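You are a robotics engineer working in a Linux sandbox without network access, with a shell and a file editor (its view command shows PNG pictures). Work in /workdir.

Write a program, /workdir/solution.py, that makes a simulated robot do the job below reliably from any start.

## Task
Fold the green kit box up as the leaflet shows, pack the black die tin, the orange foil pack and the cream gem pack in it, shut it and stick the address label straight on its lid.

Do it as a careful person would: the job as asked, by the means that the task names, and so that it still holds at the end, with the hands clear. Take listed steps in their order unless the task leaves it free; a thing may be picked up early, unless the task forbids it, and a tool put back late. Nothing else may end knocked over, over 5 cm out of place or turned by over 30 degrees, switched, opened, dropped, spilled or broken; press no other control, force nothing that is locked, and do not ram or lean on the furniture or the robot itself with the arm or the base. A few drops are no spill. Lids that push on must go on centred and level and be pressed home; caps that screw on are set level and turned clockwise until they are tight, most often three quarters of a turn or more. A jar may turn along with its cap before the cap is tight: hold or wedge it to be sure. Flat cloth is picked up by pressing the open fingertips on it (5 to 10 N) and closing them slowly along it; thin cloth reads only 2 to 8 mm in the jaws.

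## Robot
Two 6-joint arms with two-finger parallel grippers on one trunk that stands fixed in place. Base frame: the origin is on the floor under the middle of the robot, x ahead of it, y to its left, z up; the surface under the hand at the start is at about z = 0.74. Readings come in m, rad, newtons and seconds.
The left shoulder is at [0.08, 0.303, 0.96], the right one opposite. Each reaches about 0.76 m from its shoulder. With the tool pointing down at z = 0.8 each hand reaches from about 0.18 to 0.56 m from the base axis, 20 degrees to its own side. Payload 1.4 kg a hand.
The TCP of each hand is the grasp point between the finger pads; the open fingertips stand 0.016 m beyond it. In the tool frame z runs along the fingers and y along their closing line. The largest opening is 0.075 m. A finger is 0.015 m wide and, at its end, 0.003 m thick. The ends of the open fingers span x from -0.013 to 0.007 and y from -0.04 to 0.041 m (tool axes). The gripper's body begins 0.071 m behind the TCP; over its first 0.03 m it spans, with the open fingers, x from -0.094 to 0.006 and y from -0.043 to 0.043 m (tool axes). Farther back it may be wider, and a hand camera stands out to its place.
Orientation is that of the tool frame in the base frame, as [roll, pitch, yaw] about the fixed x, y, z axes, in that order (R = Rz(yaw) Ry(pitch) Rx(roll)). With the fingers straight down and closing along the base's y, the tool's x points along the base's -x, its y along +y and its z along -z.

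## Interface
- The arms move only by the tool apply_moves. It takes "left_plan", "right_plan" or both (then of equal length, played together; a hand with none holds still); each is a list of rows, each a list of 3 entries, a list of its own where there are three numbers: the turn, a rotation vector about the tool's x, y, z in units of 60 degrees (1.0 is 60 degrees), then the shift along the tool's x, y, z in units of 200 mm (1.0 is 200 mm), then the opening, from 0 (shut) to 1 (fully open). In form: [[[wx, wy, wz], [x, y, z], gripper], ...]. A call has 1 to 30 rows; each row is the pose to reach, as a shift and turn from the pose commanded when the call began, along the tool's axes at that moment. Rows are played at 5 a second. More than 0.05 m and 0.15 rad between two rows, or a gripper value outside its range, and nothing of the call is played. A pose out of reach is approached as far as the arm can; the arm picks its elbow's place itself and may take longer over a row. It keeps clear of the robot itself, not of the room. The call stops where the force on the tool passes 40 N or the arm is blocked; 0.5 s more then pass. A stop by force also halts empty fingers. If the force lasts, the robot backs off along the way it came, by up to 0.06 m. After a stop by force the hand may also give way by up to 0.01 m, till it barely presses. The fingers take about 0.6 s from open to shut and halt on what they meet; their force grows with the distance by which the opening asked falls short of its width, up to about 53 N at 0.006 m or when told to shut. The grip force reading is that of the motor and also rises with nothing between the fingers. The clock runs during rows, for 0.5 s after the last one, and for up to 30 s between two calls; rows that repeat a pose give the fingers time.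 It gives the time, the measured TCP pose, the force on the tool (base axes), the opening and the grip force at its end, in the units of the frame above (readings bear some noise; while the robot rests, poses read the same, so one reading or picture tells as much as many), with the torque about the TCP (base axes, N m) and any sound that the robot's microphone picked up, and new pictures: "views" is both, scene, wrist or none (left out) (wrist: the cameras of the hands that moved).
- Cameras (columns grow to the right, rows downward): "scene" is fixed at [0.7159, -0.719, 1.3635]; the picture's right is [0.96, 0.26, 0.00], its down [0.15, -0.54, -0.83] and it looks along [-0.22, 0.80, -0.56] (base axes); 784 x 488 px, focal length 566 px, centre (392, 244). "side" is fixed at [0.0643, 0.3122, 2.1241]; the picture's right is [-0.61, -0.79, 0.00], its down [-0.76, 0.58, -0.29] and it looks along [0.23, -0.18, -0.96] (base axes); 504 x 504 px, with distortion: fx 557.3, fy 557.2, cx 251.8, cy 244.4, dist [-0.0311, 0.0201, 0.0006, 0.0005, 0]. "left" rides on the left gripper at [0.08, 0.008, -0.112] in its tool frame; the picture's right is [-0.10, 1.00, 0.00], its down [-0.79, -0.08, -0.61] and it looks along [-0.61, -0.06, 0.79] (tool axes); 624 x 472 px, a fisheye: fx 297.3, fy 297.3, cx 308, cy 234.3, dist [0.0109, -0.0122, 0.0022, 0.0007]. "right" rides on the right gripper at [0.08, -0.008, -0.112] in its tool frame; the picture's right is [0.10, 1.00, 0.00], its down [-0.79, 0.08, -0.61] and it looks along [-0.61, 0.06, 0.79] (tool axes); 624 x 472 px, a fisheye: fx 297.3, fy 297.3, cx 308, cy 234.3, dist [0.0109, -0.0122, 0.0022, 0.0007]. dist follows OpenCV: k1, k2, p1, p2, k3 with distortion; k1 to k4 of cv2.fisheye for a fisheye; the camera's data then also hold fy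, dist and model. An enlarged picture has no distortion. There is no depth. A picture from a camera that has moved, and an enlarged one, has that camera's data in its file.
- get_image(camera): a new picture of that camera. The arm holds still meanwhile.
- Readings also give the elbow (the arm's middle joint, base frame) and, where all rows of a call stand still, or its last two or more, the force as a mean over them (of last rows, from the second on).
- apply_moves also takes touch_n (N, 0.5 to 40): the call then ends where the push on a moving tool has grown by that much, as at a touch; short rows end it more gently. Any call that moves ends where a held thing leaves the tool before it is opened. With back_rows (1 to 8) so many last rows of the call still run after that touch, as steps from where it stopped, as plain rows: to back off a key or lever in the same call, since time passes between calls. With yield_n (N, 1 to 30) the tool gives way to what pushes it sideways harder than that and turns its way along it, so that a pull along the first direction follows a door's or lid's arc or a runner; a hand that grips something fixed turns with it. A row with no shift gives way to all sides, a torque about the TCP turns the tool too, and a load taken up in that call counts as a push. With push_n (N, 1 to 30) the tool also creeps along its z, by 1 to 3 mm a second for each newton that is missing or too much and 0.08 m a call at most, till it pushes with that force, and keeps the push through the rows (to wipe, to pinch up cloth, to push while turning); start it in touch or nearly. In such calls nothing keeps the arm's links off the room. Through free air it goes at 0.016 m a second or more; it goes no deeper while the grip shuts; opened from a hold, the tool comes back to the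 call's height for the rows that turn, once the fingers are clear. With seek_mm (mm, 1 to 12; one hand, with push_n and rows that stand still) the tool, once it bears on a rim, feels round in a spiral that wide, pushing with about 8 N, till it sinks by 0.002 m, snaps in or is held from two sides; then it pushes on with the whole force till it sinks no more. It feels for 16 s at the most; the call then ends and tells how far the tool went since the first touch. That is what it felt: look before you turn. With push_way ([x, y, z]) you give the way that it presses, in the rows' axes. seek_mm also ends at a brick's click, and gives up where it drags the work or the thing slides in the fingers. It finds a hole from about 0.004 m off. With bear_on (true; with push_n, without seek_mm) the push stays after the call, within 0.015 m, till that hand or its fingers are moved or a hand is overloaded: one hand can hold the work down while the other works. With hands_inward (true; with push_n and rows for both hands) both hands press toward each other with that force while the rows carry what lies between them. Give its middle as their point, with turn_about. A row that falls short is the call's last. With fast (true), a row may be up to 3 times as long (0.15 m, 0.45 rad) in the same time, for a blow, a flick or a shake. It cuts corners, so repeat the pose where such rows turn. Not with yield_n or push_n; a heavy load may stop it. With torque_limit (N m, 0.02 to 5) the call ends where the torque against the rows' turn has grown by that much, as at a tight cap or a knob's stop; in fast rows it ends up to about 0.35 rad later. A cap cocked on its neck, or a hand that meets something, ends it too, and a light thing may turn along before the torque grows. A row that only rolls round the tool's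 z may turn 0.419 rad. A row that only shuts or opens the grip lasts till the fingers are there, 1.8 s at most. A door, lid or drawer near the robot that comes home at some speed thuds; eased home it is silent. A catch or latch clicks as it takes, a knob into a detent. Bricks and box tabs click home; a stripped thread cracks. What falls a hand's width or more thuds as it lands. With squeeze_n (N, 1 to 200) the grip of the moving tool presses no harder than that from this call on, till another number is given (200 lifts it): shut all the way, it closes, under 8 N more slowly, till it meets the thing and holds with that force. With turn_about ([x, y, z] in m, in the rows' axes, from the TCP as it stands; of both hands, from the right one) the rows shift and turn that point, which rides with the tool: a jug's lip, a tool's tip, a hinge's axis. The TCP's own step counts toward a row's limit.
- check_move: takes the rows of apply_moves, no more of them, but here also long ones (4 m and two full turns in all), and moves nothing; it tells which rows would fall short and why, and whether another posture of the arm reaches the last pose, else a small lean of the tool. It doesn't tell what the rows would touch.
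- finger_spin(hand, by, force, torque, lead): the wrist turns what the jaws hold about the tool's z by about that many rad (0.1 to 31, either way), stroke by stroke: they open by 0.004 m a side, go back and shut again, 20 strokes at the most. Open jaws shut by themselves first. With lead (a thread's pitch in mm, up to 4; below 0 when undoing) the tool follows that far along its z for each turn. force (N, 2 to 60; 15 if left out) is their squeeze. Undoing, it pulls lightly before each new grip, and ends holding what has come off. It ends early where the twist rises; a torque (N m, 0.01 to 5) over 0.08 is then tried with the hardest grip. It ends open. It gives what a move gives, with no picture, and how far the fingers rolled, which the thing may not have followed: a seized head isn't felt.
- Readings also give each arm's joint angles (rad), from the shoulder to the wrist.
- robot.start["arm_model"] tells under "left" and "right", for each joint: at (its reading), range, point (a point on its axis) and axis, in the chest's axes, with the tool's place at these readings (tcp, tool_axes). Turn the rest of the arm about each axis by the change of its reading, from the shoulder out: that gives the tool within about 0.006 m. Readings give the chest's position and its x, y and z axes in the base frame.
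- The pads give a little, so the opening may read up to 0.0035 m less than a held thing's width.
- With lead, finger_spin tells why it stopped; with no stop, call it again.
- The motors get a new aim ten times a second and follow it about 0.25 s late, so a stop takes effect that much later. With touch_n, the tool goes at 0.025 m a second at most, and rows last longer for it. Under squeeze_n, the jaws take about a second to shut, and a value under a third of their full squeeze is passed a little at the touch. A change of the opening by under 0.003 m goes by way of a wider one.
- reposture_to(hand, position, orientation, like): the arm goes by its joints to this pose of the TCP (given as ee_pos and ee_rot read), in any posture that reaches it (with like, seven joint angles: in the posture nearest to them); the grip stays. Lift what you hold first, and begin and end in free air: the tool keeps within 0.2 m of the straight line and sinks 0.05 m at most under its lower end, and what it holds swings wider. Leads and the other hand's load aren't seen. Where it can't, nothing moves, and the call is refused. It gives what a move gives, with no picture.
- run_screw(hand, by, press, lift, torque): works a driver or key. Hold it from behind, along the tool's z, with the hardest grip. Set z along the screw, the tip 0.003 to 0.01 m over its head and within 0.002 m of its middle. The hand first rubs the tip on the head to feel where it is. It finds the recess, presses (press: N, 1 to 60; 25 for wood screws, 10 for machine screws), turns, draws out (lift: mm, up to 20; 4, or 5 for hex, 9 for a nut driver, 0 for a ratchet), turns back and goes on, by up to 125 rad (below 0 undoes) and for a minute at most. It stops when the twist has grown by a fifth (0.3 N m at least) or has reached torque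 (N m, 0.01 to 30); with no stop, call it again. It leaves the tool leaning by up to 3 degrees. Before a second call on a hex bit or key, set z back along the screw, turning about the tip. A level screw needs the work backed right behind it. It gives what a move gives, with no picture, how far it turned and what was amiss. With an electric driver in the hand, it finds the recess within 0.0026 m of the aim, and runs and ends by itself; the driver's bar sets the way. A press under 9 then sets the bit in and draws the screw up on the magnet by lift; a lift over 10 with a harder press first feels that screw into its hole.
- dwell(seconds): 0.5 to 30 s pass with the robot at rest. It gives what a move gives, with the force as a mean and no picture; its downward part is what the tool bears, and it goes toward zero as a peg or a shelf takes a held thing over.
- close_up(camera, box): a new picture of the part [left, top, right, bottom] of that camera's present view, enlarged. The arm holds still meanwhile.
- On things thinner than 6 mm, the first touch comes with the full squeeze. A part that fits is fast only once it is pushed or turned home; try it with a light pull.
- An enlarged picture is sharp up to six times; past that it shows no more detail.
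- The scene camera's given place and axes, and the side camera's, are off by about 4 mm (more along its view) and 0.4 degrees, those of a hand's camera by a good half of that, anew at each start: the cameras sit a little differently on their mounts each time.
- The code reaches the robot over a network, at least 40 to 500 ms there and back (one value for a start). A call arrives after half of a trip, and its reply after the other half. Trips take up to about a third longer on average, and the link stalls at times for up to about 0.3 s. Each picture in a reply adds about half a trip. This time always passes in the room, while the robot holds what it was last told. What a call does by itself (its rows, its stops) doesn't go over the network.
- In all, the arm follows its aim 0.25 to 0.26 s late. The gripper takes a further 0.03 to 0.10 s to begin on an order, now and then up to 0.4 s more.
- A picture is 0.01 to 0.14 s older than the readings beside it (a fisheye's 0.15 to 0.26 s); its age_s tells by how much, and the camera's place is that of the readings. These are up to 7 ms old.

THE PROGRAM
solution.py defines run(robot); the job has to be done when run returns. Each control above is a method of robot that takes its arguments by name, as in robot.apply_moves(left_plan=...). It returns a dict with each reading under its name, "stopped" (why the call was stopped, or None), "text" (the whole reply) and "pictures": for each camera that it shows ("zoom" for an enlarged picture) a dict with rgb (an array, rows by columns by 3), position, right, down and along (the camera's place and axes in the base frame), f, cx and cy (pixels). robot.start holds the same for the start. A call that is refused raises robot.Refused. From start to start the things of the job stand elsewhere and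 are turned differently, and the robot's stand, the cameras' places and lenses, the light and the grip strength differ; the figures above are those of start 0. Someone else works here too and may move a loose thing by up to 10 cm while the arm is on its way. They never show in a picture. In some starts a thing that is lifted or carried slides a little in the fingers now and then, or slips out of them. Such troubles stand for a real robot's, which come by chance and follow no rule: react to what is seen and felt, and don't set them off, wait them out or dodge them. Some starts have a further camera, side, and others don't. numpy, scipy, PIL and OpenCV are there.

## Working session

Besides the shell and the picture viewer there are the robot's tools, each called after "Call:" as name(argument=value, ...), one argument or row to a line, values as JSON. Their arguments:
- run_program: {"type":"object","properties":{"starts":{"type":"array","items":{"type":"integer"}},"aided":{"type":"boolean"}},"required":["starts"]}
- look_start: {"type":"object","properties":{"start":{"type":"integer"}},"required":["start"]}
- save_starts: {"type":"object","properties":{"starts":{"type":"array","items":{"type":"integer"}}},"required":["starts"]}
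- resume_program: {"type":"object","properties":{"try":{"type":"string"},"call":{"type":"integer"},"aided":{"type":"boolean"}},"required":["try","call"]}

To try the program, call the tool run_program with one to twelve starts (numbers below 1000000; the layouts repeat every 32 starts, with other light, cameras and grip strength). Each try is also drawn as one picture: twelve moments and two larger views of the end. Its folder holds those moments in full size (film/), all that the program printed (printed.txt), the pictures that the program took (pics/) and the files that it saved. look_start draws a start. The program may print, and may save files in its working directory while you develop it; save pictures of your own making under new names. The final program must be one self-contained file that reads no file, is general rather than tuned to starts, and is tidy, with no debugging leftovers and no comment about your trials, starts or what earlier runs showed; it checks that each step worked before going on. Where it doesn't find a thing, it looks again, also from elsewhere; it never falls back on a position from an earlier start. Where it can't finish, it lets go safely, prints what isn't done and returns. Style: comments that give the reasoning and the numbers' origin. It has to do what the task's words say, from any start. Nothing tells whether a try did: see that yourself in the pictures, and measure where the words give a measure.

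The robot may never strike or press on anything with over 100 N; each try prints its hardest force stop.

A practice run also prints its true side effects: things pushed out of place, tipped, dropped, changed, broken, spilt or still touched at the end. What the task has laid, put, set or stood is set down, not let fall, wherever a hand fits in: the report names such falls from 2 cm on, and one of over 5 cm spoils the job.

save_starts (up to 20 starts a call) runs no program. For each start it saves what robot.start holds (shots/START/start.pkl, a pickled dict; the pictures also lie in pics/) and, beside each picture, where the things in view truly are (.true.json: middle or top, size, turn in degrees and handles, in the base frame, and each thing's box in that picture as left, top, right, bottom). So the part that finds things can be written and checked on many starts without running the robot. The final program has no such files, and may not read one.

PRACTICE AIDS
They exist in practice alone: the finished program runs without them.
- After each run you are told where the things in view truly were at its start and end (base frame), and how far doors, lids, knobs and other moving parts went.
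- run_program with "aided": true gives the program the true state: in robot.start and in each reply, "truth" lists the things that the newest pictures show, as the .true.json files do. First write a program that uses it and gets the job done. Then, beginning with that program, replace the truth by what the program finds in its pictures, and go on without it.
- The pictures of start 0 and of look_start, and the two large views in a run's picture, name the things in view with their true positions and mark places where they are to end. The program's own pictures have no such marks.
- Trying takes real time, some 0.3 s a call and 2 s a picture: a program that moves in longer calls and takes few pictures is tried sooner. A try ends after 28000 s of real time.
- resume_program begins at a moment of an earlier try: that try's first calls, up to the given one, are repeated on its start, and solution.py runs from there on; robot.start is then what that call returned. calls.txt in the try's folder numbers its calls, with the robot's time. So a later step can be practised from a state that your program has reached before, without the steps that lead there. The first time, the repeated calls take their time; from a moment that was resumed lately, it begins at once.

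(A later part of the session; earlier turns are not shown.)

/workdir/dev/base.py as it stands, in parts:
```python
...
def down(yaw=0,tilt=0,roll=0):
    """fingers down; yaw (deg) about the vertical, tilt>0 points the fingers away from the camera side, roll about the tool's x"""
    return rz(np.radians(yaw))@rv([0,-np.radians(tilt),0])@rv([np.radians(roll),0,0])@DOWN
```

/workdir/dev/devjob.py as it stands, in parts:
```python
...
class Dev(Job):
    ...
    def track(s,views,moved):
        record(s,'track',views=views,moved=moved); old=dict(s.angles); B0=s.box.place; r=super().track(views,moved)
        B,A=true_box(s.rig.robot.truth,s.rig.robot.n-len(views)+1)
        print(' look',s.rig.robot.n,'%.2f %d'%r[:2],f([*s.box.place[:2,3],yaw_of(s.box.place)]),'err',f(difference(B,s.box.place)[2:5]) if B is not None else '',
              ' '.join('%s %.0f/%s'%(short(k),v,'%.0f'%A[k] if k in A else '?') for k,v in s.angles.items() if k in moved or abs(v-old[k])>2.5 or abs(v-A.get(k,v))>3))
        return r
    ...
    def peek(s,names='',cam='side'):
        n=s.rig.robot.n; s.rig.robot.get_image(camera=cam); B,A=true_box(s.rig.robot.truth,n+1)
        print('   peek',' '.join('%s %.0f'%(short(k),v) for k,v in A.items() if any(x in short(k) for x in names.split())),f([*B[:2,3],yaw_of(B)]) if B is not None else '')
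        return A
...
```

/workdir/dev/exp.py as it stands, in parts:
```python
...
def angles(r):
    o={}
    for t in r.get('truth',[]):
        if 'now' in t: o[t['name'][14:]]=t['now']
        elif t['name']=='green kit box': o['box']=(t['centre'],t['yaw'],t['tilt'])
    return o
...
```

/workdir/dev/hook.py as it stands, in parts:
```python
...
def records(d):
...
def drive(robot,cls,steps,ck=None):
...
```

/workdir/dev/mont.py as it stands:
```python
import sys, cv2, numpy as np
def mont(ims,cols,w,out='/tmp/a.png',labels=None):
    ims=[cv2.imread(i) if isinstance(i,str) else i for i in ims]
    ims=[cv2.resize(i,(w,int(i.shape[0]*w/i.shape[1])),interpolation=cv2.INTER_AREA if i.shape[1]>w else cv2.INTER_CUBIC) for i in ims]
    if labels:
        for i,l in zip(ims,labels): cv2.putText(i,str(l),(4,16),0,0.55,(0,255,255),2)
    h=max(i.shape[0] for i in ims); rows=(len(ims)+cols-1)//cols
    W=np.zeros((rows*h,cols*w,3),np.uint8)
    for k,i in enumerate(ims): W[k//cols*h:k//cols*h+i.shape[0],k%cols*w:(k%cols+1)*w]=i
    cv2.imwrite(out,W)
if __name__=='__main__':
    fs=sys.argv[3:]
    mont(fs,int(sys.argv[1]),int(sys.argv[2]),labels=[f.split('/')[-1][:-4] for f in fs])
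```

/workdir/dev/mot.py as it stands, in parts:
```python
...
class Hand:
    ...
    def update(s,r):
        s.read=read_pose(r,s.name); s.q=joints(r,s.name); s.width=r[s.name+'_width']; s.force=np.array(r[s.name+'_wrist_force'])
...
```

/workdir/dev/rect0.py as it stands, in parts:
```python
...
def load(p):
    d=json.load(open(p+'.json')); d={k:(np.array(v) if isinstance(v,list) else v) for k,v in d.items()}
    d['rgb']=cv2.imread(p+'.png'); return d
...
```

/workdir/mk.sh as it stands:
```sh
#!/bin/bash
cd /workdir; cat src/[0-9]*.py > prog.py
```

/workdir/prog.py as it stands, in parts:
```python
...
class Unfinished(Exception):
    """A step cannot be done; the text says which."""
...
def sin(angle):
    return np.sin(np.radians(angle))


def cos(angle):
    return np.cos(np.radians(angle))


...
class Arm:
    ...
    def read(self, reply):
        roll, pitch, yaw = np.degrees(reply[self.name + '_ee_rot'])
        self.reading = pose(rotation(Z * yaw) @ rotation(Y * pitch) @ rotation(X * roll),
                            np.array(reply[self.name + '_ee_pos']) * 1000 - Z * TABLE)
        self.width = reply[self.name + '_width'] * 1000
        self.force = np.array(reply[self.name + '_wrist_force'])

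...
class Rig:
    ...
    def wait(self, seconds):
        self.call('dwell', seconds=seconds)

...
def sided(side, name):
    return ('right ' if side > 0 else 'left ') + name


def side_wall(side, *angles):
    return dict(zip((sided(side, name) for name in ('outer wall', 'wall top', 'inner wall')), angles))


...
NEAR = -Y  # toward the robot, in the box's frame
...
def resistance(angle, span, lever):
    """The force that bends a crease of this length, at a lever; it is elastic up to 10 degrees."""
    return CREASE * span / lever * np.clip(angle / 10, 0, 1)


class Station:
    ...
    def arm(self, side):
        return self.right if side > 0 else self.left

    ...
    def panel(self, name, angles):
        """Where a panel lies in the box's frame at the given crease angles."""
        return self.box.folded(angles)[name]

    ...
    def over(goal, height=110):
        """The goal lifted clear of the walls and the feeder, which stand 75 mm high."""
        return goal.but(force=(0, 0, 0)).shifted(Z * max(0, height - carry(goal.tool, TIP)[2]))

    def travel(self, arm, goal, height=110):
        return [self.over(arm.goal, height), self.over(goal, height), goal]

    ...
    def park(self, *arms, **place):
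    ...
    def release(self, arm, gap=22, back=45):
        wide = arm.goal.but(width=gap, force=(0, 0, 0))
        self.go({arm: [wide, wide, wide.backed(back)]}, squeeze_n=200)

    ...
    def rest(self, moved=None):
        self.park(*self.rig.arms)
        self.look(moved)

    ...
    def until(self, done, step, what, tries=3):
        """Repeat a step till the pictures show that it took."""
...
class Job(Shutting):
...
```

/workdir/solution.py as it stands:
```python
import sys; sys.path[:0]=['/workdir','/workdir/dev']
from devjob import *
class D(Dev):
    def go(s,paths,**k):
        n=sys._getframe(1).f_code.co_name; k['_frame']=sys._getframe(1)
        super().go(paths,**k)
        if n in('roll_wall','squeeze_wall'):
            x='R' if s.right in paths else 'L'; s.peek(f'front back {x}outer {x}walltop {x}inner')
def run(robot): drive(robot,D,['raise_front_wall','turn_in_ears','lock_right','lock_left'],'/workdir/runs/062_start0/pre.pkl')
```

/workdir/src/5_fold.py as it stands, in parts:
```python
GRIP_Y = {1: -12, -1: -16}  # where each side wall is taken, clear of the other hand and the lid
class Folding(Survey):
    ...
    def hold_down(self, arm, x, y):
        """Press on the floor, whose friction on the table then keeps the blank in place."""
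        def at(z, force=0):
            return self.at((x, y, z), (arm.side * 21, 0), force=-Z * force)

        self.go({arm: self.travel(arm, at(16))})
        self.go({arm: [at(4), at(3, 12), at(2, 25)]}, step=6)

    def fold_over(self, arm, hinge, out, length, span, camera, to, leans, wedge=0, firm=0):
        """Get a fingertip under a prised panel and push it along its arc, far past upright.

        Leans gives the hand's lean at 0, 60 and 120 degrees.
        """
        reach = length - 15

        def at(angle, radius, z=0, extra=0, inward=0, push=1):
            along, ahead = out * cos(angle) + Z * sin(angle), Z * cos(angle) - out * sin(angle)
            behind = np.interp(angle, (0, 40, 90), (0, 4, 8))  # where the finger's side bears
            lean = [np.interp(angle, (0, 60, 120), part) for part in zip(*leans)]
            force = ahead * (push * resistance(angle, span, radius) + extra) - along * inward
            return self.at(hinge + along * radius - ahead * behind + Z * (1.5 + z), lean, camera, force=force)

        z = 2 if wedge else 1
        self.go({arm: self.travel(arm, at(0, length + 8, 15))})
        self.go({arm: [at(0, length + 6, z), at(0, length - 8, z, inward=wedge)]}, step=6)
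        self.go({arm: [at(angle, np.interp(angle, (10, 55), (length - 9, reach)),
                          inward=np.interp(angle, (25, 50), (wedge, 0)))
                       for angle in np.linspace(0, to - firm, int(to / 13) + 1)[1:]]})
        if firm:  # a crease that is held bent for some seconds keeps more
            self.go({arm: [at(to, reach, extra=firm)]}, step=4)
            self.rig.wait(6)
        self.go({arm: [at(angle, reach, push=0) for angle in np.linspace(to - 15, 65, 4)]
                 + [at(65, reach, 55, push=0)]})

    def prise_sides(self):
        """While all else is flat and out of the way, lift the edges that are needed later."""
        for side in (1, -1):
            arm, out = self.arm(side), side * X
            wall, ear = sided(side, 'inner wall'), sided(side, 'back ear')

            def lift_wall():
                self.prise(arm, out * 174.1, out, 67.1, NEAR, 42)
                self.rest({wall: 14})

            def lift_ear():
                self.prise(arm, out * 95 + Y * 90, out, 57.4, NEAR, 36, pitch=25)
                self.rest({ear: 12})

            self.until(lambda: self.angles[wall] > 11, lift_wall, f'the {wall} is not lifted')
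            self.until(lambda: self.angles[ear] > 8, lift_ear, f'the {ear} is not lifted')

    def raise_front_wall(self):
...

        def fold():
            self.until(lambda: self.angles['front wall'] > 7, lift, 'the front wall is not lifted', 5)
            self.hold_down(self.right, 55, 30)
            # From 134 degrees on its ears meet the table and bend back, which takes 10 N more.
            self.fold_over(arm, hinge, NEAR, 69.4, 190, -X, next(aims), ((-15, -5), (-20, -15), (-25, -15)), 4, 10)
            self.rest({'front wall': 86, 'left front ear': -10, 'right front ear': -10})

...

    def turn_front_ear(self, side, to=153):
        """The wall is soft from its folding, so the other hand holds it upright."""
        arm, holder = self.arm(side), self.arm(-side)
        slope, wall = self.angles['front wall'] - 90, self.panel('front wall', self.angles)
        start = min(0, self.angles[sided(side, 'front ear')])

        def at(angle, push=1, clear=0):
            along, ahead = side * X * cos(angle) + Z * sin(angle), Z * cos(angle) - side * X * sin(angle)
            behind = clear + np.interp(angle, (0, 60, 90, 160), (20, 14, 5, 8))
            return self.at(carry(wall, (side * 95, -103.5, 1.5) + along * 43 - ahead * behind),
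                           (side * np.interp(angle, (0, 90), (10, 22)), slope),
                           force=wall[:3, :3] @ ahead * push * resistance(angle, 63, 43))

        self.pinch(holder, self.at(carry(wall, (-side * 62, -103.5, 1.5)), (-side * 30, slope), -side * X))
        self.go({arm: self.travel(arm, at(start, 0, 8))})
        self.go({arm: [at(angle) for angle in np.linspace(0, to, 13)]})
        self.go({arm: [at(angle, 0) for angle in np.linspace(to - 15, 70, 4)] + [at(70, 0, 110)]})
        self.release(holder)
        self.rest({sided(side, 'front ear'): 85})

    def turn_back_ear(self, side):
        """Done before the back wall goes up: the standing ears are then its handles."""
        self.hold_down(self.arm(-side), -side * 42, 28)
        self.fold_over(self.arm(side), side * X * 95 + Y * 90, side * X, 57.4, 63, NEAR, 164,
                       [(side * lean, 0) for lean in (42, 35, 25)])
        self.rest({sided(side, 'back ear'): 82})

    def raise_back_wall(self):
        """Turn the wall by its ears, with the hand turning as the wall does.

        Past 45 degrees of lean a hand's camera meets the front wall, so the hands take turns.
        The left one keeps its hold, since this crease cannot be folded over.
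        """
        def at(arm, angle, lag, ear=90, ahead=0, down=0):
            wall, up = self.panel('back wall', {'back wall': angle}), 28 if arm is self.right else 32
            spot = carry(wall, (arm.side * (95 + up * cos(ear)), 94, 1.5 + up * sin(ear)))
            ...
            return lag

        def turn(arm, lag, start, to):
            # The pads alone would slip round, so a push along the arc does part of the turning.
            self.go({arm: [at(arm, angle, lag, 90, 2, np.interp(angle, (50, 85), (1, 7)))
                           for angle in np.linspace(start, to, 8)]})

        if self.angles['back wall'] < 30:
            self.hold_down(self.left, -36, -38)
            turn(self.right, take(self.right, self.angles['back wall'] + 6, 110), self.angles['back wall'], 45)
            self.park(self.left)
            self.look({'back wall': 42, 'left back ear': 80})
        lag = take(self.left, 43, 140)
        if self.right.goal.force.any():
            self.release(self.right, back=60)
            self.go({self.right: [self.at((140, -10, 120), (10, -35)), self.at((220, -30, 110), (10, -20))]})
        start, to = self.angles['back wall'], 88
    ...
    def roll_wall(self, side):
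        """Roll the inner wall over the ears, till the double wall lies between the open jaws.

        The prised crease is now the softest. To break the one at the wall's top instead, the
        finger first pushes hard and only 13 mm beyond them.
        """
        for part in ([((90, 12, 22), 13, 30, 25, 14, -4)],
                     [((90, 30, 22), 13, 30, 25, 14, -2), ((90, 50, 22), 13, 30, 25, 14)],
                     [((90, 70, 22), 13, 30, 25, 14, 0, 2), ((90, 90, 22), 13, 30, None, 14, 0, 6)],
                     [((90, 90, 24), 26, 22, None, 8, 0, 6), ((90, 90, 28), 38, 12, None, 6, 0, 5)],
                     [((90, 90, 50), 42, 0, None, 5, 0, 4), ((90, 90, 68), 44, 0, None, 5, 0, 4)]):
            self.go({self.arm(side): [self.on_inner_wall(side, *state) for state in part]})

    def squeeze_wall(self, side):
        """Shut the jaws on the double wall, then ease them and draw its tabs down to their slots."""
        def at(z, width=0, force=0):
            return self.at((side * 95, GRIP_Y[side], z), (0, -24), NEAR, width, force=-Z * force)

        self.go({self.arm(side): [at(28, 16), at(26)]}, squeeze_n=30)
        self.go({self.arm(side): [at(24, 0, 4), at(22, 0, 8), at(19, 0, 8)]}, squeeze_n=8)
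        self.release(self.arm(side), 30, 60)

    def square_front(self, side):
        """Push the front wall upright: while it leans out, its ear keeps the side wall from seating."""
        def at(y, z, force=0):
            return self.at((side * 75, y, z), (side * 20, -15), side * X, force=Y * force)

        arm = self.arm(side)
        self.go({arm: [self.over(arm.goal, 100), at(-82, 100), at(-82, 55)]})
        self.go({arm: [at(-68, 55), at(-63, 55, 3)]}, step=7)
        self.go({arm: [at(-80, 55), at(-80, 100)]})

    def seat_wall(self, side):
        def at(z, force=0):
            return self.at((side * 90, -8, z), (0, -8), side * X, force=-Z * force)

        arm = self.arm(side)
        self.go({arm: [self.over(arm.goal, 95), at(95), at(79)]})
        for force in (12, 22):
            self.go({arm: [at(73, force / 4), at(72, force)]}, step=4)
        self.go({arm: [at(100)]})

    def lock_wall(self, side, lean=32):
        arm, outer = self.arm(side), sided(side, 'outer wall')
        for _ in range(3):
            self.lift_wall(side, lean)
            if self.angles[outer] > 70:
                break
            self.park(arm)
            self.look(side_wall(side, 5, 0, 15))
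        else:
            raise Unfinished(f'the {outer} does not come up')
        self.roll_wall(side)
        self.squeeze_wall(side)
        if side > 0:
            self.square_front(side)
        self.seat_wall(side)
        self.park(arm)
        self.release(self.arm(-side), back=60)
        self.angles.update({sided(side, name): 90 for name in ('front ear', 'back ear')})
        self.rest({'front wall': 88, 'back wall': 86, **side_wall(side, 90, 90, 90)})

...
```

```bash
cd /workdir && cat > lg.sh <<'E'
#!/bin/bash
# lg.sh [from-step] : log of the newest run, short
d=${D:-$(ls -d runs/* | tail -1)}; if [ -n "$1" ]; then sed -n "/== $1/,\$p" $d/log.txt; else cat $d/log.txt; fi | grep -v "${V:- pinch \| release }" | cut -c1-${W:-200}
E
chmod +x lg.sh; grep look runs/064*/log.txt | head -1; ./lg.sh turn_in_ears
```

```text
 look 152 0.77 814 (389,90,-91) err (-1.7,15,-2.5) front 87/89 Rfrontear -22/-23 Lfrontear -22/-23
== turn_in_ears call 192 t 322
  . 193 hold_down L (-36,-38,16) e(-1.6,-0.2,1.4) r0 F(-0,1,2) w0.0
  . 194 hold_down L (-36,-38,2) e(-4.3,-1.1,-1.9) r1 F(-3,-0,24) w0.0
  . 197 turn R (95,65,44) e(7.3,-8.8,-11) r3 F(-3,6,-4) w2.0
 look 201 0.79 908 (392,88,-91) err (-1.4,15,-2.2) back 37/36 Rbackear 77/89 Lbackear 76/?
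  . 205 raise_back_wall R (220,-30,110) e(-0.6,2.6,-0.7) r0 F(-2,3,-1) w0.0
  . 206 turn L (-95,31,35) e(0.1,-4.4,-1.3) r1 F(-2,-4,14) w2.0
 look 209 0.77 1099 (388,89,-92) err (-1.2,14,-2.6) back 86/87
  . 210 lift_wall R (248,-12,24) e(-0.2,1.7,1.5) r0 F(1,0,2) w0.0
  . 211 lift_wall R (239,-12,16) e(-2.2,0.2,1.9) r1 F(3,0,1) w0.0
  . 212 lift_wall R (92,-12,98) e(-2.2,-2.5,2.5) r1 F(3,-3,1) w0.0
 look 215 0.75 1007 (388,89,-92) err (-1.2,14,-3.3) Rbackear 80/77 Router 3/4 Rwalltop 5/? Rinner 20/?
 look 219 0.75 1008 (388,89,-92) err (-1.1,14,-3.6) Rbackear 77/? Router 4/? Rwalltop 3/? Rinner 21/17
  . 220 lift_wall R (243,-12,46) e(0.9,1.5,0.5) r0 F(-0,-1,3) w0.0
  . 221 lift_wall R (234,-12,38) e(-1.6,-0.3,0.9) r1 F(2,1,1) w0.0
  . 222 lift_wall R (90,-12,97) e(-3.1,-2.2,2) r1 F(2,-2,1) w0.0
 look 225 0.73 992 (389,89,-92) err (-1.2,14,-3.1) Router 3/5 Rwalltop 5/? Rinner 22/?
 look 229 0.73 992 (388,89,-92) err (-1.1,14,-3.4) Router 5/? Rwalltop 3/? Rinner 21/17
  . 230 lift_wall R (242,-12,47) e(-0.5,2.2,1.6) r1 F(-1,0,2) w0.0
  . 231 lift_wall R (233,-12,39) e(-1.7,0.9,1.4) r1 F(2,1,-1) w0.0
  . 232 lift_wall R (90,-12,97) e(-2.3,-2.1,2.1) r1 F(3,-2,-0) w0.0
 look 235 0.74 1008 (388,89,-92) err (-1.2,14,-3.3) Rbackear 80/77 Router 3/5 Rwalltop 4/? Rinner 23/?
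 look 239 0.74 1018 (389,89,-92) err (-1.2,14,-3.2) Rbackear 77/? Router 5/? Rwalltop 3/? Rinner 21/17
FAILED Unfinished('the right outer wall does not come up') ['lock_right:1378', 'lock_wall:1365']
== failed call 239 t 380
```

```bash
cd /workdir
python - <<'E'
p='src/5_fold.py'; s=open(p).read()
a=s.index("    def fold_over("); b=s.index("    def prise_sides")
s=s[:a]+'''    def fold_over(self, arm, hinge, out, length, span, camera, start, to, leans, wedge=0, firm=0, dwell=0):
        """Get a fingertip under a prised panel and push it along its arc, far past upright.

        Leans gives the hand's lean at 0, 60 and 120 degrees.
        """
        reach = length - 15

        def at(angle, radius, z=0, extra=0, inward=0, push=1):
            along, ahead = out * cos(angle) + Z * sin(angle), Z * cos(angle) - out * sin(angle)
            behind = np.interp(angle, (0, 40, 90), (0, 4, 8))  # where the finger's side bears
            lean = [np.interp(angle, (0, 60, 120), part) for part in zip(*leans)]
            force = ahead * (push * resistance(angle - start * (start > 50), span, radius) + extra)
            return self.at(hinge + along * radius - ahead * behind + Z * (1.5 + z), lean, camera,
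                           force=force - along * inward)

        if start > 50:  # it already stands
            first = start - 20
            self.go({arm: self.travel(arm, at(first, reach))})
        else:
            first, z = 0, 2 if wedge else 1
            self.go({arm: self.travel(arm, at(0, length + 8, 15))})
            self.go({arm: [at(0, length + 6, z), at(0, length - 8, z, inward=wedge)]}, step=6)
        self.go({arm: [at(angle, np.interp(angle, (10, 55), (length - 9, reach)),
                          inward=np.interp(angle, (25, 50), (wedge, 0)))
                       for angle in np.linspace(first, to - firm, 12)[1:]]})
        if firm:
            self.go({arm: [at(to, reach, extra=firm)]}, step=4)
        self.rig.wait(dwell)  # a crease that is held bent for some seconds keeps more
        self.go({arm: [at(angle, reach, push=0) for angle in np.linspace(to - 15, 65, 4)]
                 + [at(65, reach, 55, push=0)]})

    def fold_till(self, name, least, fold, to):
        """Fold a panel over again and again, further each time, till it rests at that angle."""
        def step():
            nonlocal to
            fold(to)
            if self.angles[name] > least - 20:
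                to += np.clip(least - self.angles[name], 0, 10)

        self.until(lambda: self.angles[name] > least, step, f'the {name} does not stand', 5)

'''+s[b:]
a=s.index("        def fold():\n            self.until(lambda: self.angles['front wall'] > 7"); b=s.index("    def turn_front_ear")
s=s[:a]+'''        def fold(to):
            self.until(lambda: self.angles['front wall'] > 7, lift, 'the front wall is not lifted', 5)
            self.hold_down(self.right, 55, 30)
            # From 134 degrees on its ears meet the table and bend back, which takes 10 N more.
            self.fold_over(arm, hinge, NEAR, 69.4, 190, -X, self.angles['front wall'], to,
                           ((-15, -5), (-20, -15), (-25, -15)), wedge=4, firm=10, dwell=6)
            self.rest({'front wall': 87, 'left front ear': -20, 'right front ear': -20})

        # If it leaned out further, its ears would stand too high for the side walls to roll over.
        self.fold_till('front wall', 84, fold, 159)

    def turn_in_ears(self):
        """An ear under 84 degrees hangs over its side wall and keeps that from coming up."""
        for turn_in, name, sides, to in ((self.turn_front_ear, 'front ear', (-1, 1), 156),
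                                         (self.turn_back_ear, 'back ear', (1, -1), 162)):
            for side in sides:
                self.fold_till(sided(side, name), 84, lambda angle: turn_in(side, angle), to)

'''+s[b:]
s=s.replace("def turn_front_ear(self, side, to=153):","def turn_front_ear(self, side, to):")
s=s.replace('''        slope, wall = self.angles['front wall'] - 90, self.panel('front wall', self.angles)
        start = min(0, self.angles[sided(side, 'front ear')])
''','''        upright = min(self.angles['front wall'], 89)
        slope, wall = upright - 90, self.panel('front wall', {'front wall': upright})
        start = self.angles[sided(side, 'front ear')]
''')
s=s.replace("push * resistance(angle, 63, 43))","push * resistance(angle - start, 63, 43))")
s=s.replace("[at(angle) for angle in np.linspace(0, to, 13)]})","[at(angle) for angle in np.linspace(start, to, 14)]})")
a=s.index("    def turn_back_ear"); b=s.index("    def raise_back_wall")
s=s[:a]+'''    def turn_back_ear(self, side, to):
        """Done before the back wall goes up: the standing ears are then its handles."""
        ear = sided(side, 'back ear')
        self.hold_down(self.arm(-side), -side * 42, 28)
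        self.fold_over(self.arm(side), side * X * 95 + Y * 90, side * X, 57.4, 63, NEAR, self.angles[ear], to,
                       [(side * lean, 0) for lean in (42, 35, 25)], dwell=3)
        self.rest({ear: 87})

'''+s[b:]
s=s.replace("self.hold_down(self.left, -36, -38)","self.hold_down(self.left, -30, -20)")
open(p,'w').write(s)
E
./mk.sh; sed -i "s#\['raise_front_wall','turn_in_ears'#['turn_in_ears'#; s#062_start0/pre.pkl#064_start0/raise_front_wall.pkl#" solution.py; timeout 500 python dev/v_clear.py 2>&1 | grep -o "\(hold_down\|take\|turn\|raise_back_wall\|fold_over\|turn_front_ear\):[^;]*\|Err.*"
```

```text
(no output)
```

```bash
cd /workdir && sed -i "s/    worst=.*/    worst={}/; s/self.rest({sided(side, 'front ear'): 85})/X/" dev/v_clear.py; sed -i "s/self.rest({sided(side, 'front ear'): 85})/self.rest({sided(side, 'front ear'): 87})/" src/5_fold.py; ./mk.sh; timeout 500 python dev/v_clear.py 2>&1 | cut -c1-250 | grep -v "^lock_left\|^tuck\|^fold_flap"
```

```text
prise_sides 
raise_front_wall 
turn_in_ears hold_down:6 r finger/Rbackear 1
lock_right hold_down:6 l body/Lfrontear 3; lift_wall:14 r tip/Rinner 0; lift_wall:15 r tip/Rinner 0; roll_wall:11 r tip/Rfrontear 0,r finger/Rfrontear 1,r tip/Rbackear 3; squeeze_wall:5 r tip/Rfrontear 0,r finger/Rfrontear 0; squeeze_wall:6 r tip/Rfr

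(410, 100) 
(410, -110) take:4 lean l 4
(370, 100) 
```

Call:
resume_program(
  try="runs/064_start0",
  call=152,
  aided=true,
)

```text
start 0: the program ran to its end; ended at 421 s after 106 calls; force stops 0; side effects: none; picture: runs/065_start0/film.png
truly, at the start (base frame, m): green kit box middle [0.503, 0.025, 0.741], turned 60.0 degrees; black die tin middle [0.539, 0.431, 0.757], turned -96.0 degrees; green kit box inside top [0.5, 0.027, 0.743], turned 60.0 degrees; orange foil pack middle [0.446, 0.447, 0.758], turned -100.0 degrees; cream gem pack middle [0.357, 0.462, 0.757], turned -103.0 degrees; address label middle [0.499, -0.299, 0.815], turned -83.0 degrees; green kit box right lid wing middle [0.393, 0.217, 0.741], turned to 0.0 degrees (shut 90.0, open 0.0); kit goods board middle [0.446, 0.447, 0.744], turned -100.0 degrees; green kit box tuck flap middle [0.259, 0.164, 0.741], turned to -0.0 degrees (shut 90.0, open 0.0); green kit box right back ear middle [0.482, 0.178, 0.741], turned to 0.0 degrees (shut 90.0, open 0.0); green kit box lid middle [0.338, 0.119, 0.741], turned to 0.0 degrees (shut 90.0, open 0.0); label feeder middle [0.537, -0.294, 0.777], turned -83.0 degrees; green kit box left inner wall middle [0.4, -0.156, 0.741], turned to 0.0 degrees (shut 90.0, open 0.0); green kit box back wall middle [0.419, 0.072, 0.741], turned to -0.0 degrees (shut 90.0, open 0.0); green kit box left wall top middle [0.418, -0.124, 0.741], turned to 0.0 degrees (shut 90.0, open 0.0); green kit box right inner wall middle [0.606, 0.205, 0.741], turned to 0.0 degrees (shut 90.0, open 0.0)
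truly, at the end (base frame, m): green kit box middle [0.313, 0.221, 0.784], turned -112.0 degrees; black die tin middle [0.539, 0.431, 0.757], turned -96.0 degrees; green kit box inside top [0.316, 0.22, 0.782], turned -112.0 degrees; orange foil pack middle [0.453, 0.475, 0.758], turned -95.0 degrees; cream gem pack middle [0.357, 0.462, 0.757], turned -103.0 degrees; address label middle [0.499, -0.299, 0.815], turned -83.0 degrees; green kit box left front ear middle [0.347, 0.314, 0.835], turned to 81.4 degrees (shut 90.0, open 0.0); green kit box right wall top middle [0.29, 0.072, 0.821], turned to 56.3 degrees (shut 90.0, open 0.0); green kit box right back ear middle [0.348, 0.101, 0.769], turned to 84.3 degrees (shut 90.0, open 0.0); green kit box right inner wall middle [0.316, 0.088, 0.841], turned to 35.0 degrees (shut 90.0, open 0.0); green kit box right outer wall middle [0.281, 0.101, 0.801], turned to 44.6 degrees (shut 90.0, open 0.0); green kit box left outer wall middle [0.364, 0.344, 0.785], turned to 2.2 degrees (shut 90.0, open 0.0); green kit box front wall middle [0.29, 0.23, 0.852], turned to 85.1 degrees (shut 90.0, open 0.0); green kit box right front ear middle [0.273, 0.132, 0.834], turned to 85.3 degrees (shut 90.0, open 0.0); green kit box right lid wing middle [0.432, 0.051, 0.742], turned to 0.4 degrees (shut 90.0, open 0.0); green kit box left wall top middle [0.379, 0.378, 0.787], turned to 1.5 degrees (shut 90.0, open 0.0)
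truly, parts that move: green kit box right lid wing turns from 90 (shut) to 0 (open) degrees: 0 at the start, 0 to 0.4 on the way, 0.4 at the end; green kit box tuck flap turns from 90 (shut) to 0 (open) degrees: -0 at the start, -0 to -0 on the way, -0 at the end; green kit box right back ear turns from 90 (shut) to 0 (open) degrees: 0 at the start, 0 to 148.4 on the way, 84.3 at the end; green kit box lid turns from 90 (shut) to 0 (open) degrees: 0 at the start, 0 to 0 on the way, -0 at the end; green kit box left inner wall turns from 90 (shut) to 0 (open) degrees: 0 at the start, 0 to 16.2 on the way, 16.2 at the end; green kit box back wall turns from 90 (shut) to 0 (open) degrees: -0 at the start, -0.1 to 87.4 on the way, 41.7 at the end; green kit box left wall top turns from 90 (shut) to 0 (open) degrees: 0 at the start, -0.6 to 1.5 on the way, 1.5 at the end; green kit box right inner wall turns from 90 (shut) to 0 (open) degrees: 0 at the start, 0 to 68.8 on the way, 35 at the end
```

```bash
cd /workdir && V=" pinch \| release \|fold_over\|hold_down\|turn_front" ./lg.sh
```

```text
 look 162 0.73 854 (391,88,-91) err (-1.2,16,-1.6) Lfrontear 85/86
 look 172 0.73 900 (393,90,-91) err (-1.7,15,-2.7) Rfrontear 83/82
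 look 182 0.73 871 (392,90,-91) err (-1.6,15,-2.8) Rfrontear 86/86
 look 193 0.75 972 (392,91,-91) err (-1.6,14,-1.7) Rbackear 85/85
 look 204 0.74 1056 (391,89,-91) err (-1.6,15,-2.1) Lbackear 86/86
== turn_in_ears call 204 t 349
  . 209 turn R (95,65,44) e(10,-13,-14) r4 F(-3,7,-7) w2.0
 look 213 0.77 963 (389,88,-91) err (-1.2,15,-1.7) back 37/36 Rbackear 87/89 Lbackear 82/?
  . 217 raise_back_wall R (220,-30,110) e(-1.3,0.2,-1.2) r0 F(-2,2,1) w0.0
  . 218 turn L (-95,31,35) e(1.2,-3.3,-0.4) r1 F(-1,-4,12) w2.0
 look 221 0.77 1079 (385,89,-93) err (-2.0,14,-2.8) back 86/87
  . 222 lift_wall R (248,-12,24) e(-0.3,1.7,0.7) r0 F(1,-0,2) w0.0
  . 223 lift_wall R (239,-12,16) e(-1.8,-0.4,1.5) r1 F(2,1,1) w0.0
  . 224 lift_wall R (92,-12,98) e(-2.8,1,2.6) r1 F(4,-2,1) w0.0
 look 227 0.71 825 (385,90,-93) err (-1.1,13,-2.8) Rfrontear 84/89 Rbackear 84/89 Router 84/85 Rwalltop 8/8 Rinner 30/27
  . 228 roll_wall R (92,-12,89) e(-4.2,-5.9,-0.5) r1 F(1,-0,3) w25.0
   peek Rbackear 90 Lbackear 92 Lfrontear 85 Router 90 Rfrontear 90 Rwalltop 8 Rinner 27 front 85 back 87 (388,103,-92)
  . 230 roll_wall R (82,-12,81) e(0,-5.8,-3.3) r2 F(2,-1,9) w25.3
   peek Rbackear 90 Lbackear 92 Lfrontear 85 Router 90 Rfrontear 90 Rwalltop 33 Rinner 38 front 85 back 87 (388,103,-92)
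  . 232 roll_wall R (79,-12,68) e(4.3,-5.5,-5.3) r2 F(-1,1,8) w24.1
   peek Rbackear 89 Lbackear 92 Lfrontear 85 Router 88 Rfrontear 89 Rwalltop 91 Rinner 36 front 85 back 87 (388,103,-92)
  . 234 roll_wall R (57,-12,55) e(-1.4,-2.7,-0.4) r1 F(4,-4,2) w43.3
   peek Rbackear 90 Lbackear 92 Lfrontear 85 Router 90 Rfrontear 90 Rwalltop 88 Rinner 28 front 85 back 87 (388,103,-92)
  . 236 roll_wall R (73,-12,31) e(-0.8,-0,2.7) r0 F(-1,-0,4) w26.0
   peek Rbackear 90 Lbackear 92 Lfrontear 85 Router 90 Rfrontear 90 Rwalltop 99 Rinner 56 front 86 back 87 (388,104,-92)
  . 238 squeeze_wall R (95,-12,26) e(-5.5,5,8) r2 F(3,-4,14) w19.6
   peek Rbackear 90 Lbackear 92 Lfrontear 85 Router 90 Rfrontear 90 Rwalltop 94 Rinner 69 front 86 back 87 (388,104,-92)
  . 240 squeeze_wall R (95,-12,19) e(-6.2,5.4,6.7) r2 F(1,-2,19) w22.4
   peek Rbackear 90 Lbackear 92 Lfrontear 85 Router 89 Rfrontear 90 Rwalltop 95 Rinner 68 front 86 back 87 (388,104,-92)
  . 243 square_front R (75,-82,55) e(-0.2,1.5,1.8) r0 F(0,-0,1) w0.0
  . 244 square_front R (75,-63,55) e(0.1,4.4,2.4) r1 F(-0,0,1) w0.0
  . 245 square_front R (75,-80,100) e(0.8,0.8,-1.3) r0 F(-0,1,-3) w0.0
  . 246 seat_wall R (90,-8,79) e(0.4,-1.1,1.6) r0 F(1,-0,0) w0.0
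  ! 247 ['right hand out of reach, approached as far as the arm can: row 3 (row 3: the arm would meet the other arm; short by 0.01 m and 0.035 rad)']
  . 247 seat_wall R (90,-8,72) e(1.5,-1.9,0.5) r1 F(3,-2,-0) w0.0
  ! 248 ['right hand out of reach, approached as far as the arm can: row 1 (row 1: the arm would meet the other arm; short by 0.004 m and 0.0 rad)']
  . 248 seat_wall R (90,-8,72) e(1.4,-1.9,0.5) r1 F(4,-2,-0) w0.0
  . 249 seat_wall R (90,-8,100) e(-1.6,9.1,16) r3 F(3,-2,-1) w0.0
 look 256 0.07 106 (403,92,-86) err (25,80,125) front 63/85 back 126/42 Rfrontear 90/85 Router -8/? Rwalltop 95/53 Rinner 94/35 Lfrontear 86/79 Lbackear 92/86 Louter -0/4
== lock_right call 256 t 414
FAILED Blocked('the right jaws did not shut on card') ['lock_left:1398', 'hold_front:1295', 'pinch:849']
== failed call 258 t 421
```

```bash
cd /workdir && ls runs/065_start0/film; ls runs/065_start0/pics | tail -22 | tr '\n' ' '; python dev/mont.py 3 620 runs/065_start0/film/0[6-9]* runs/065_start0/film/1*
```

```text
00_220s.png
01_248s.png
02_249s.png
03_268s.png
04_288s.png
05_308s.png
06_325s.png
07_349s.png
08_363s.png
09_380s.png
10_401s.png
11_421s.png
266_scene.json 266_scene.png 268_side.json 268_side.png 270_side.json 270_side.png 272_side.json 272_side.png 274_side.json 274_side.png 276_side.json 276_side.png 278_side.json 278_side.png 280_side.json 280_side.png 294_left.json 294_left.png 295_right.json 295_right.png 296_scene.json 296_scene.png 
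```

View /tmp/a.png

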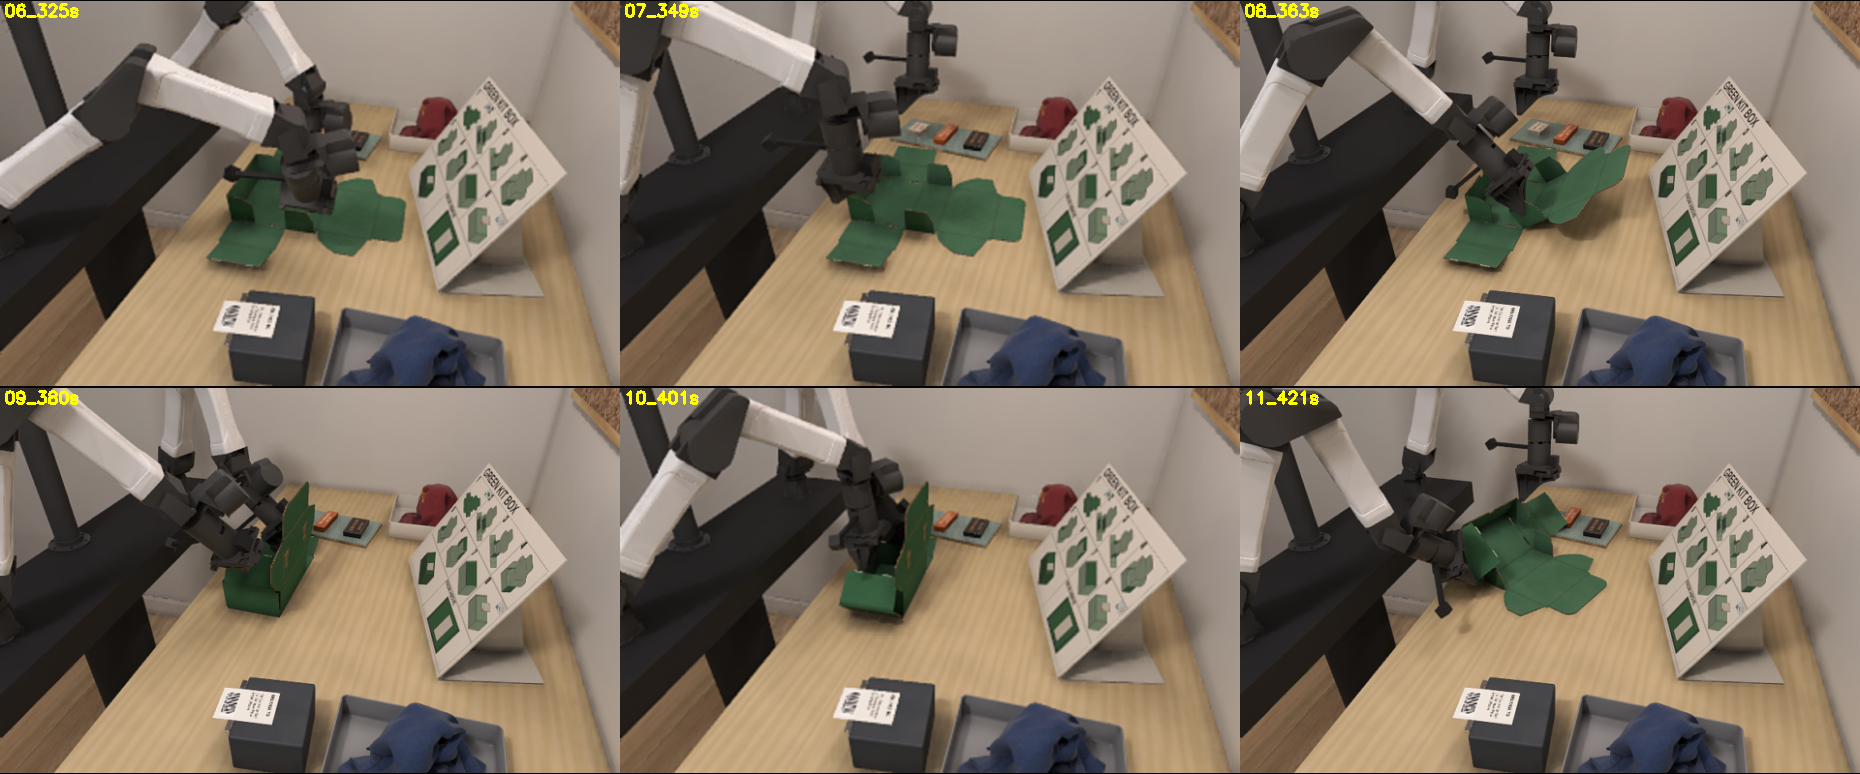

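```bash
cd /workdir && for r in 036 038 039; do echo == $r; grep -h -A1 "^roll\|^shut\|^eased\|^seat\|click" runs/${r}_start5/log.txt runs/${r}_start5/printed.txt 2>/dev/null | grep -v "^--" | tail -22 | cut -c1-210; done; grep -n "roll(\|squeeze(" runs/039_start5/solution.py
```

```text
== 036
    ['heard: click, click']
seat r goal [ 94. -12.  72.] err [ 1.3 -1.6 -1.3] rot [-0.9 -0.3  0. ] F [ 3. -3. 12.] w 0.0
  ang {'box': ([0.386, 0.004, 0.741], -94.0, 0), 'right wall top': 80.8, 'right inner wall': 98.6}
seat r goal [ 94. -12.  72.] err [ 1.8 -2.3 -2.4] rot [-0.8 -0.3  0.1] F [ 2. -2. 20.] w 0.0
  ang {'box': ([0.386, 0.004, 0.741], -94.0, 0)}
seat r goal [ 94. -12.  72.] err [ 4.1 -5.8 -6. ] rot [-1.3 -0.7  0.2] F [ 0. -1. 24.] w 0.0
  ang {'box': ([0.386, 0.004, 0.741], -94.0, 0)}
== 038
seat r goal [90. -8. 72.] err [-1.5 -3.4 -2.7] rot [-1.   0.5 -0.2] F [-2.  0. 19.] w 0.0
  ang {'box': ([0.391, 0.001, 0.741], -91.0, 0), 'right wall top': 90.4, 'right inner wall': 89.0}
roll l goal [-194.  -16.   99.] err [-0.7  1.  -1.8] rot [ 0.1 -0.6 -0.3] F [-2.  4. -1.] w 0.0
  ang {'box': ([0.393, 0.002, 0.741], -91.0, 0), 'left inner wall': 31.5, 'left wall top': 10.0, 'left outer wall': 24.9}
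roll l goal [-92. -16.  98.] err [ 2.9 -1.8  2.4] rot [ 0.  -1.3 -0.6] F [-1. -2.  2.] w 0.0
  ang {'box': ([0.393, 0.002, 0.741], -91.0, 0), 'left inner wall': 25.1, 'left wall top': 6.7, 'left outer wall': 88.4, 'left front ear': 89.5, 'left back ear': 89.3}
roll l goal [-92. -16.  89.] err [ 7.1 -7.3 -0.5] rot [-1.2 -2.  -0.7] F [-3. -2.  6.] w 25.1
  ang {'box': ([0.393, 0.002, 0.741], -91.0, 0), 'left wall top': 13.8, 'left inner wall': 35.2, 'left outer wall': 90.4}
roll l goal [-82. -16.  81.] err [ 1.9 -6.9 -2.4] rot [-1.1 -0.7 -0.8] F [-0.  0.  9.] w 25.3
  ang {'box': ([0.393, 0.002, 0.741], -91.0, 0), 'left wall top': 43.3, 'left inner wall': 38.1}
roll l goal [-79. -16.  68.] err [-4.1 -6.1 -5.6] rot [-1.2  0.7 -0.3] F [-1. -2.  6.] w 23.9
  ang {'box': ([0.393, 0.002, 0.741], -91.0, 0), 'left wall top': 84.1, 'left outer wall': 87.4, 'left inner wall': 45.4}
roll l goal [-57. -16.  55.] err [-0.9 -3.7 -2.8] rot [-0.8  0.1 -0.6] F [1. 1. 1.] w 43.0
  ang {'box': ([0.393, 0.002, 0.741], -91.0, 0), 'left wall top': 86.7, 'left inner wall': 37.6}
roll l goal [-73. -16.  31.] err [-1.3 -0.1 -0.3] rot [ 0.1  0.3 -0. ] F [ 1. -0.  4.] w 25.8
  ang {'box': ([0.393, 0.002, 0.741], -91.0, 0), 'left inner wall': 66.8, 'left outer wall': 90.2, 'left wall top': 91.4}
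shut l goal [-81. -21.  25.] err [0.7 4.7 4.4] rot [1.4 0.1 0.2] F [-5. -5. 12.] w 8.5
  ang {'box': ([0.394, 0.002, 0.741], -91.0, 0), 'left inner wall': 110.1, 'left wall top': 69.9}
seat l goal [-90.  -8.  72.] err [-0.3 -2.3  0.9] rot [-0.7 -0.2  0.2] F [-3. -4. 12.] w 0.0
  ang {'box': ([0.394, 0.002, 0.741], -91.0, 0)}
seat l goal [-90.  -8.  72.] err [-0.7 -2.7 -0.3] rot [-0.8  0.3  0.2] F [-1. -2. 22.] w 0.0
  ang {'box': ([0.394, 0.002, 0.741], -91.0, 0)}
== 039
roll l goal [-194.  -16.   99.] err [-0.6  0.3 -1.9] rot [-0.1 -0.5 -0.4] F [-2.  4. -1.] w 0.0
roll l goal [-92. -16.  98.] err [ 2.7 -2.5  1. ] rot [-0.3 -1.1 -0.6] F [-1. -4.  1.] w 0.0
roll l goal [-92. -16.  89.] err [ 6.7 -7.8 -0.6] rot [-1.6 -1.9 -0.6] F [0. 2. 6.] w 25.1
roll l goal [-82. -16.  81.] err [ 2.1 -7.3 -2.7] rot [-1.2 -0.9 -0.9] F [-0. -2.  8.] w 25.3
roll l goal [-79. -16.  68.] err [-4.1 -6.1 -5.7] rot [-1.5  0.9 -0.1] F [ 0. -0.  8.] w 22.3
roll l goal [-57. -16.  55.] err [-0.5 -4.9 -2.9] rot [-1.1  0.  -0.5] F [-1. -2.  2.] w 46.2
roll l goal [-73. -16.  31.] err [-1.1 -1.2 -0.1] rot [-0.3  0.4  0. ] F [-1. -0.  4.] w 24.6
  ang {'box': ([0.393, 0.002, 0.741], -91.0, 0), 'left inner wall': 67.1, 'left front ear': 89.5, 'left outer wall': 89.4, 'left wall top': 91.0, 'left back ear': 89.7}
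shut l goal [-81. -21.  24.] err [4.4 4.4 4.8] rot [ 1.  -0.9  0.5] F [-4. -5. 14.] w 16.3
  ang {'box': ([0.393, 0.001, 0.741], -91.0, 0), 'left inner wall': 96.8, 'left wall top': 73.9}
    ['heard: click, click']
eased l goal [-95. -16.  19.] err [0.7 4.1 2.6] rot [1.  0.1 0.1] F [-0. -1. 13.] w 9.2
  ang {'box': ([0.393, 0.001, 0.741], -91.0, 0), 'left inner wall': 99.7, 'left wall top': 80.6}
seat l goal [-90.  -8.  72.] err [-0.6 -3.4 -0.1] rot [-0.7  0.1  0.3] F [ 1.  1. 13.] w 0.0
  ang {'box': ([0.393, 0.001, 0.741], -91.0, 0)}
seat l goal [-90.  -8.  72.] err [-0.6 -3.8 -2. ] rot [-1.1  0.1  0.4] F [ 1.  2. 20.] w 0.0
  ang {'box': ([0.393, 0.001, 0.741], -91.0, 0), 'left wall top': 89.9, 'left inner wall': 89.5}
7:    roll(rig,rig.L,y=-16); checkpoint(rig,'rolled2'); squeeze(rig,rig.L,-16); unpinch(rig,rig.L,30,60); seat(rig,rig.L)
```

```bash
cd /workdir
cat >> dev/hook.py <<'E'
def checkpoint_at(run,n,base=None):
    """job state just after the look that ended at call n"""
    import glob
    out=f'/workdir/ck/{os.path.basename(run)}_{n}.pkl'
    if not os.path.exists(out):
        job,_,_=pickle.load(open(base or [p for p in glob.glob(run+'/*.pkl') if 'rec' not in p][0],'rb'))
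        r=next(r for r in records(run) if r['n']==n and r['tag']=='track')
        job.rig.arms=job.rig.left,job.rig.right=job.left,job.right=r['arms']; job.box.place=r['place']; job.angles.update(r['angles'])
        Job.track(job,r['views'],r['moved']); pickle.dump((job,n,r['truth']),open(out,'wb'))
    return out
E
python - <<'E'
p='src/5_fold.py'; s=open(p).read()
s=s.replace('''                     [((90, 90, 24), 26, 22, None, 8, 0, 6), ((90, 90, 28), 38, 12, None, 6, 0, 5)],
                     [((90, 90, 50), 42, 0, None, 5, 0, 4), ((90, 90, 68), 44, 0, None, 5, 0, 4)]):''','''                     [((90, 90, 24), 26, 22, None, 8, 0, 6), ((90, 90, 28), 44, 12, None, 5, 0, 4)],
                     [((90, 90, 38), 56, 4, None, 4, 0, 3), ((90, 90, 54), 57, 0, None, 4, 0, 3),
                      ((90, 90, 68), 57, 0, None, 4, 0, 3)]):''')
a=s.index("    def squeeze_wall"); b=s.index("    def seat_wall")
s=s[:a]+'''    def squeeze_wall(self, side):
        """Shut the jaws on the double wall, 10 mm thick, till both its tabs click into their slots.

        From 20 degrees short of upright the tabs scrape over the floor and lift the wall, so the
        hand rises with it; then it eases its grip and draws the wall down.
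        """
        def at(z, width, force=0):
            return self.at((side * (99.5 - max(width, 9) / 2), GRIP_Y[side], z), (0, -24), NEAR, width, force=-Z * force)

        arm, clicks = self.arm(side), self.rig.clicks
        for width in (8, 6, 3):
            self.go({arm: [at(16, 20), at(17, 14), at(17, width)]}, rest=2, squeeze_n=200)
            self.go({arm: [at(15, 0, 4), at(13, 0, 8), at(10, 0, 8)]}, squeeze_n=10)
            if self.rig.clicks >= clicks + 2:
                break
            self.go({arm: [at(12, 22), at(16, 22)]}, squeeze_n=200)
        self.release(arm, 30, 75)

'''+s[b:]
s=s.replace('''        if side > 0:
            self.square_front(side)
        self.seat_wall(side)
        self.park(arm)
        self.release(self.arm(-side), back=60)
''','''        self.park(arm)
        self.release(self.arm(-side), back=60)
        self.park(self.arm(-side))
        self.seat_wall(side)
''')
open(p,'w').write(s)
E
./mk.sh; cat > solution.py <<'E'
import sys; sys.path[:0]=['/workdir','/workdir/dev']
from devjob import *
class D(Dev):
    def go(s,paths,**k):
        n=sys._getframe(1).f_code.co_name; k['_frame']=sys._getframe(1)
        super().go(paths,**k)
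        if n in('squeeze_wall','seat_wall'):
            x='R' if s.right in paths else 'L'; s.peek(f'{x}outer {x}walltop {x}inner')
    def exp(s):
        c=s.rig.clicks; s.roll_wall(1); s.squeeze_wall(1)
        if s.rig.clicks==c: raise Unfinished('no click')
        s.park(s.right); s.release(s.left,back=60); s.park(s.left); s.seat_wall(1)
        s.angles.update({sided(1, name): 90 for name in ('front ear', 'back ear')})
        s.rest({'front wall': 88, 'back wall': 86, **side_wall(1, 90, 90, 90)})
def run(robot): drive(robot,D,['exp','lock_left'],'/workdir/ck/065_start0_227.pkl')
E
python -c "
import sys; sys.path[:0]=['dev']
from hook import *
checkpoint_at('/workdir/runs/065_start0',227)"
```

```text
(no output)
```

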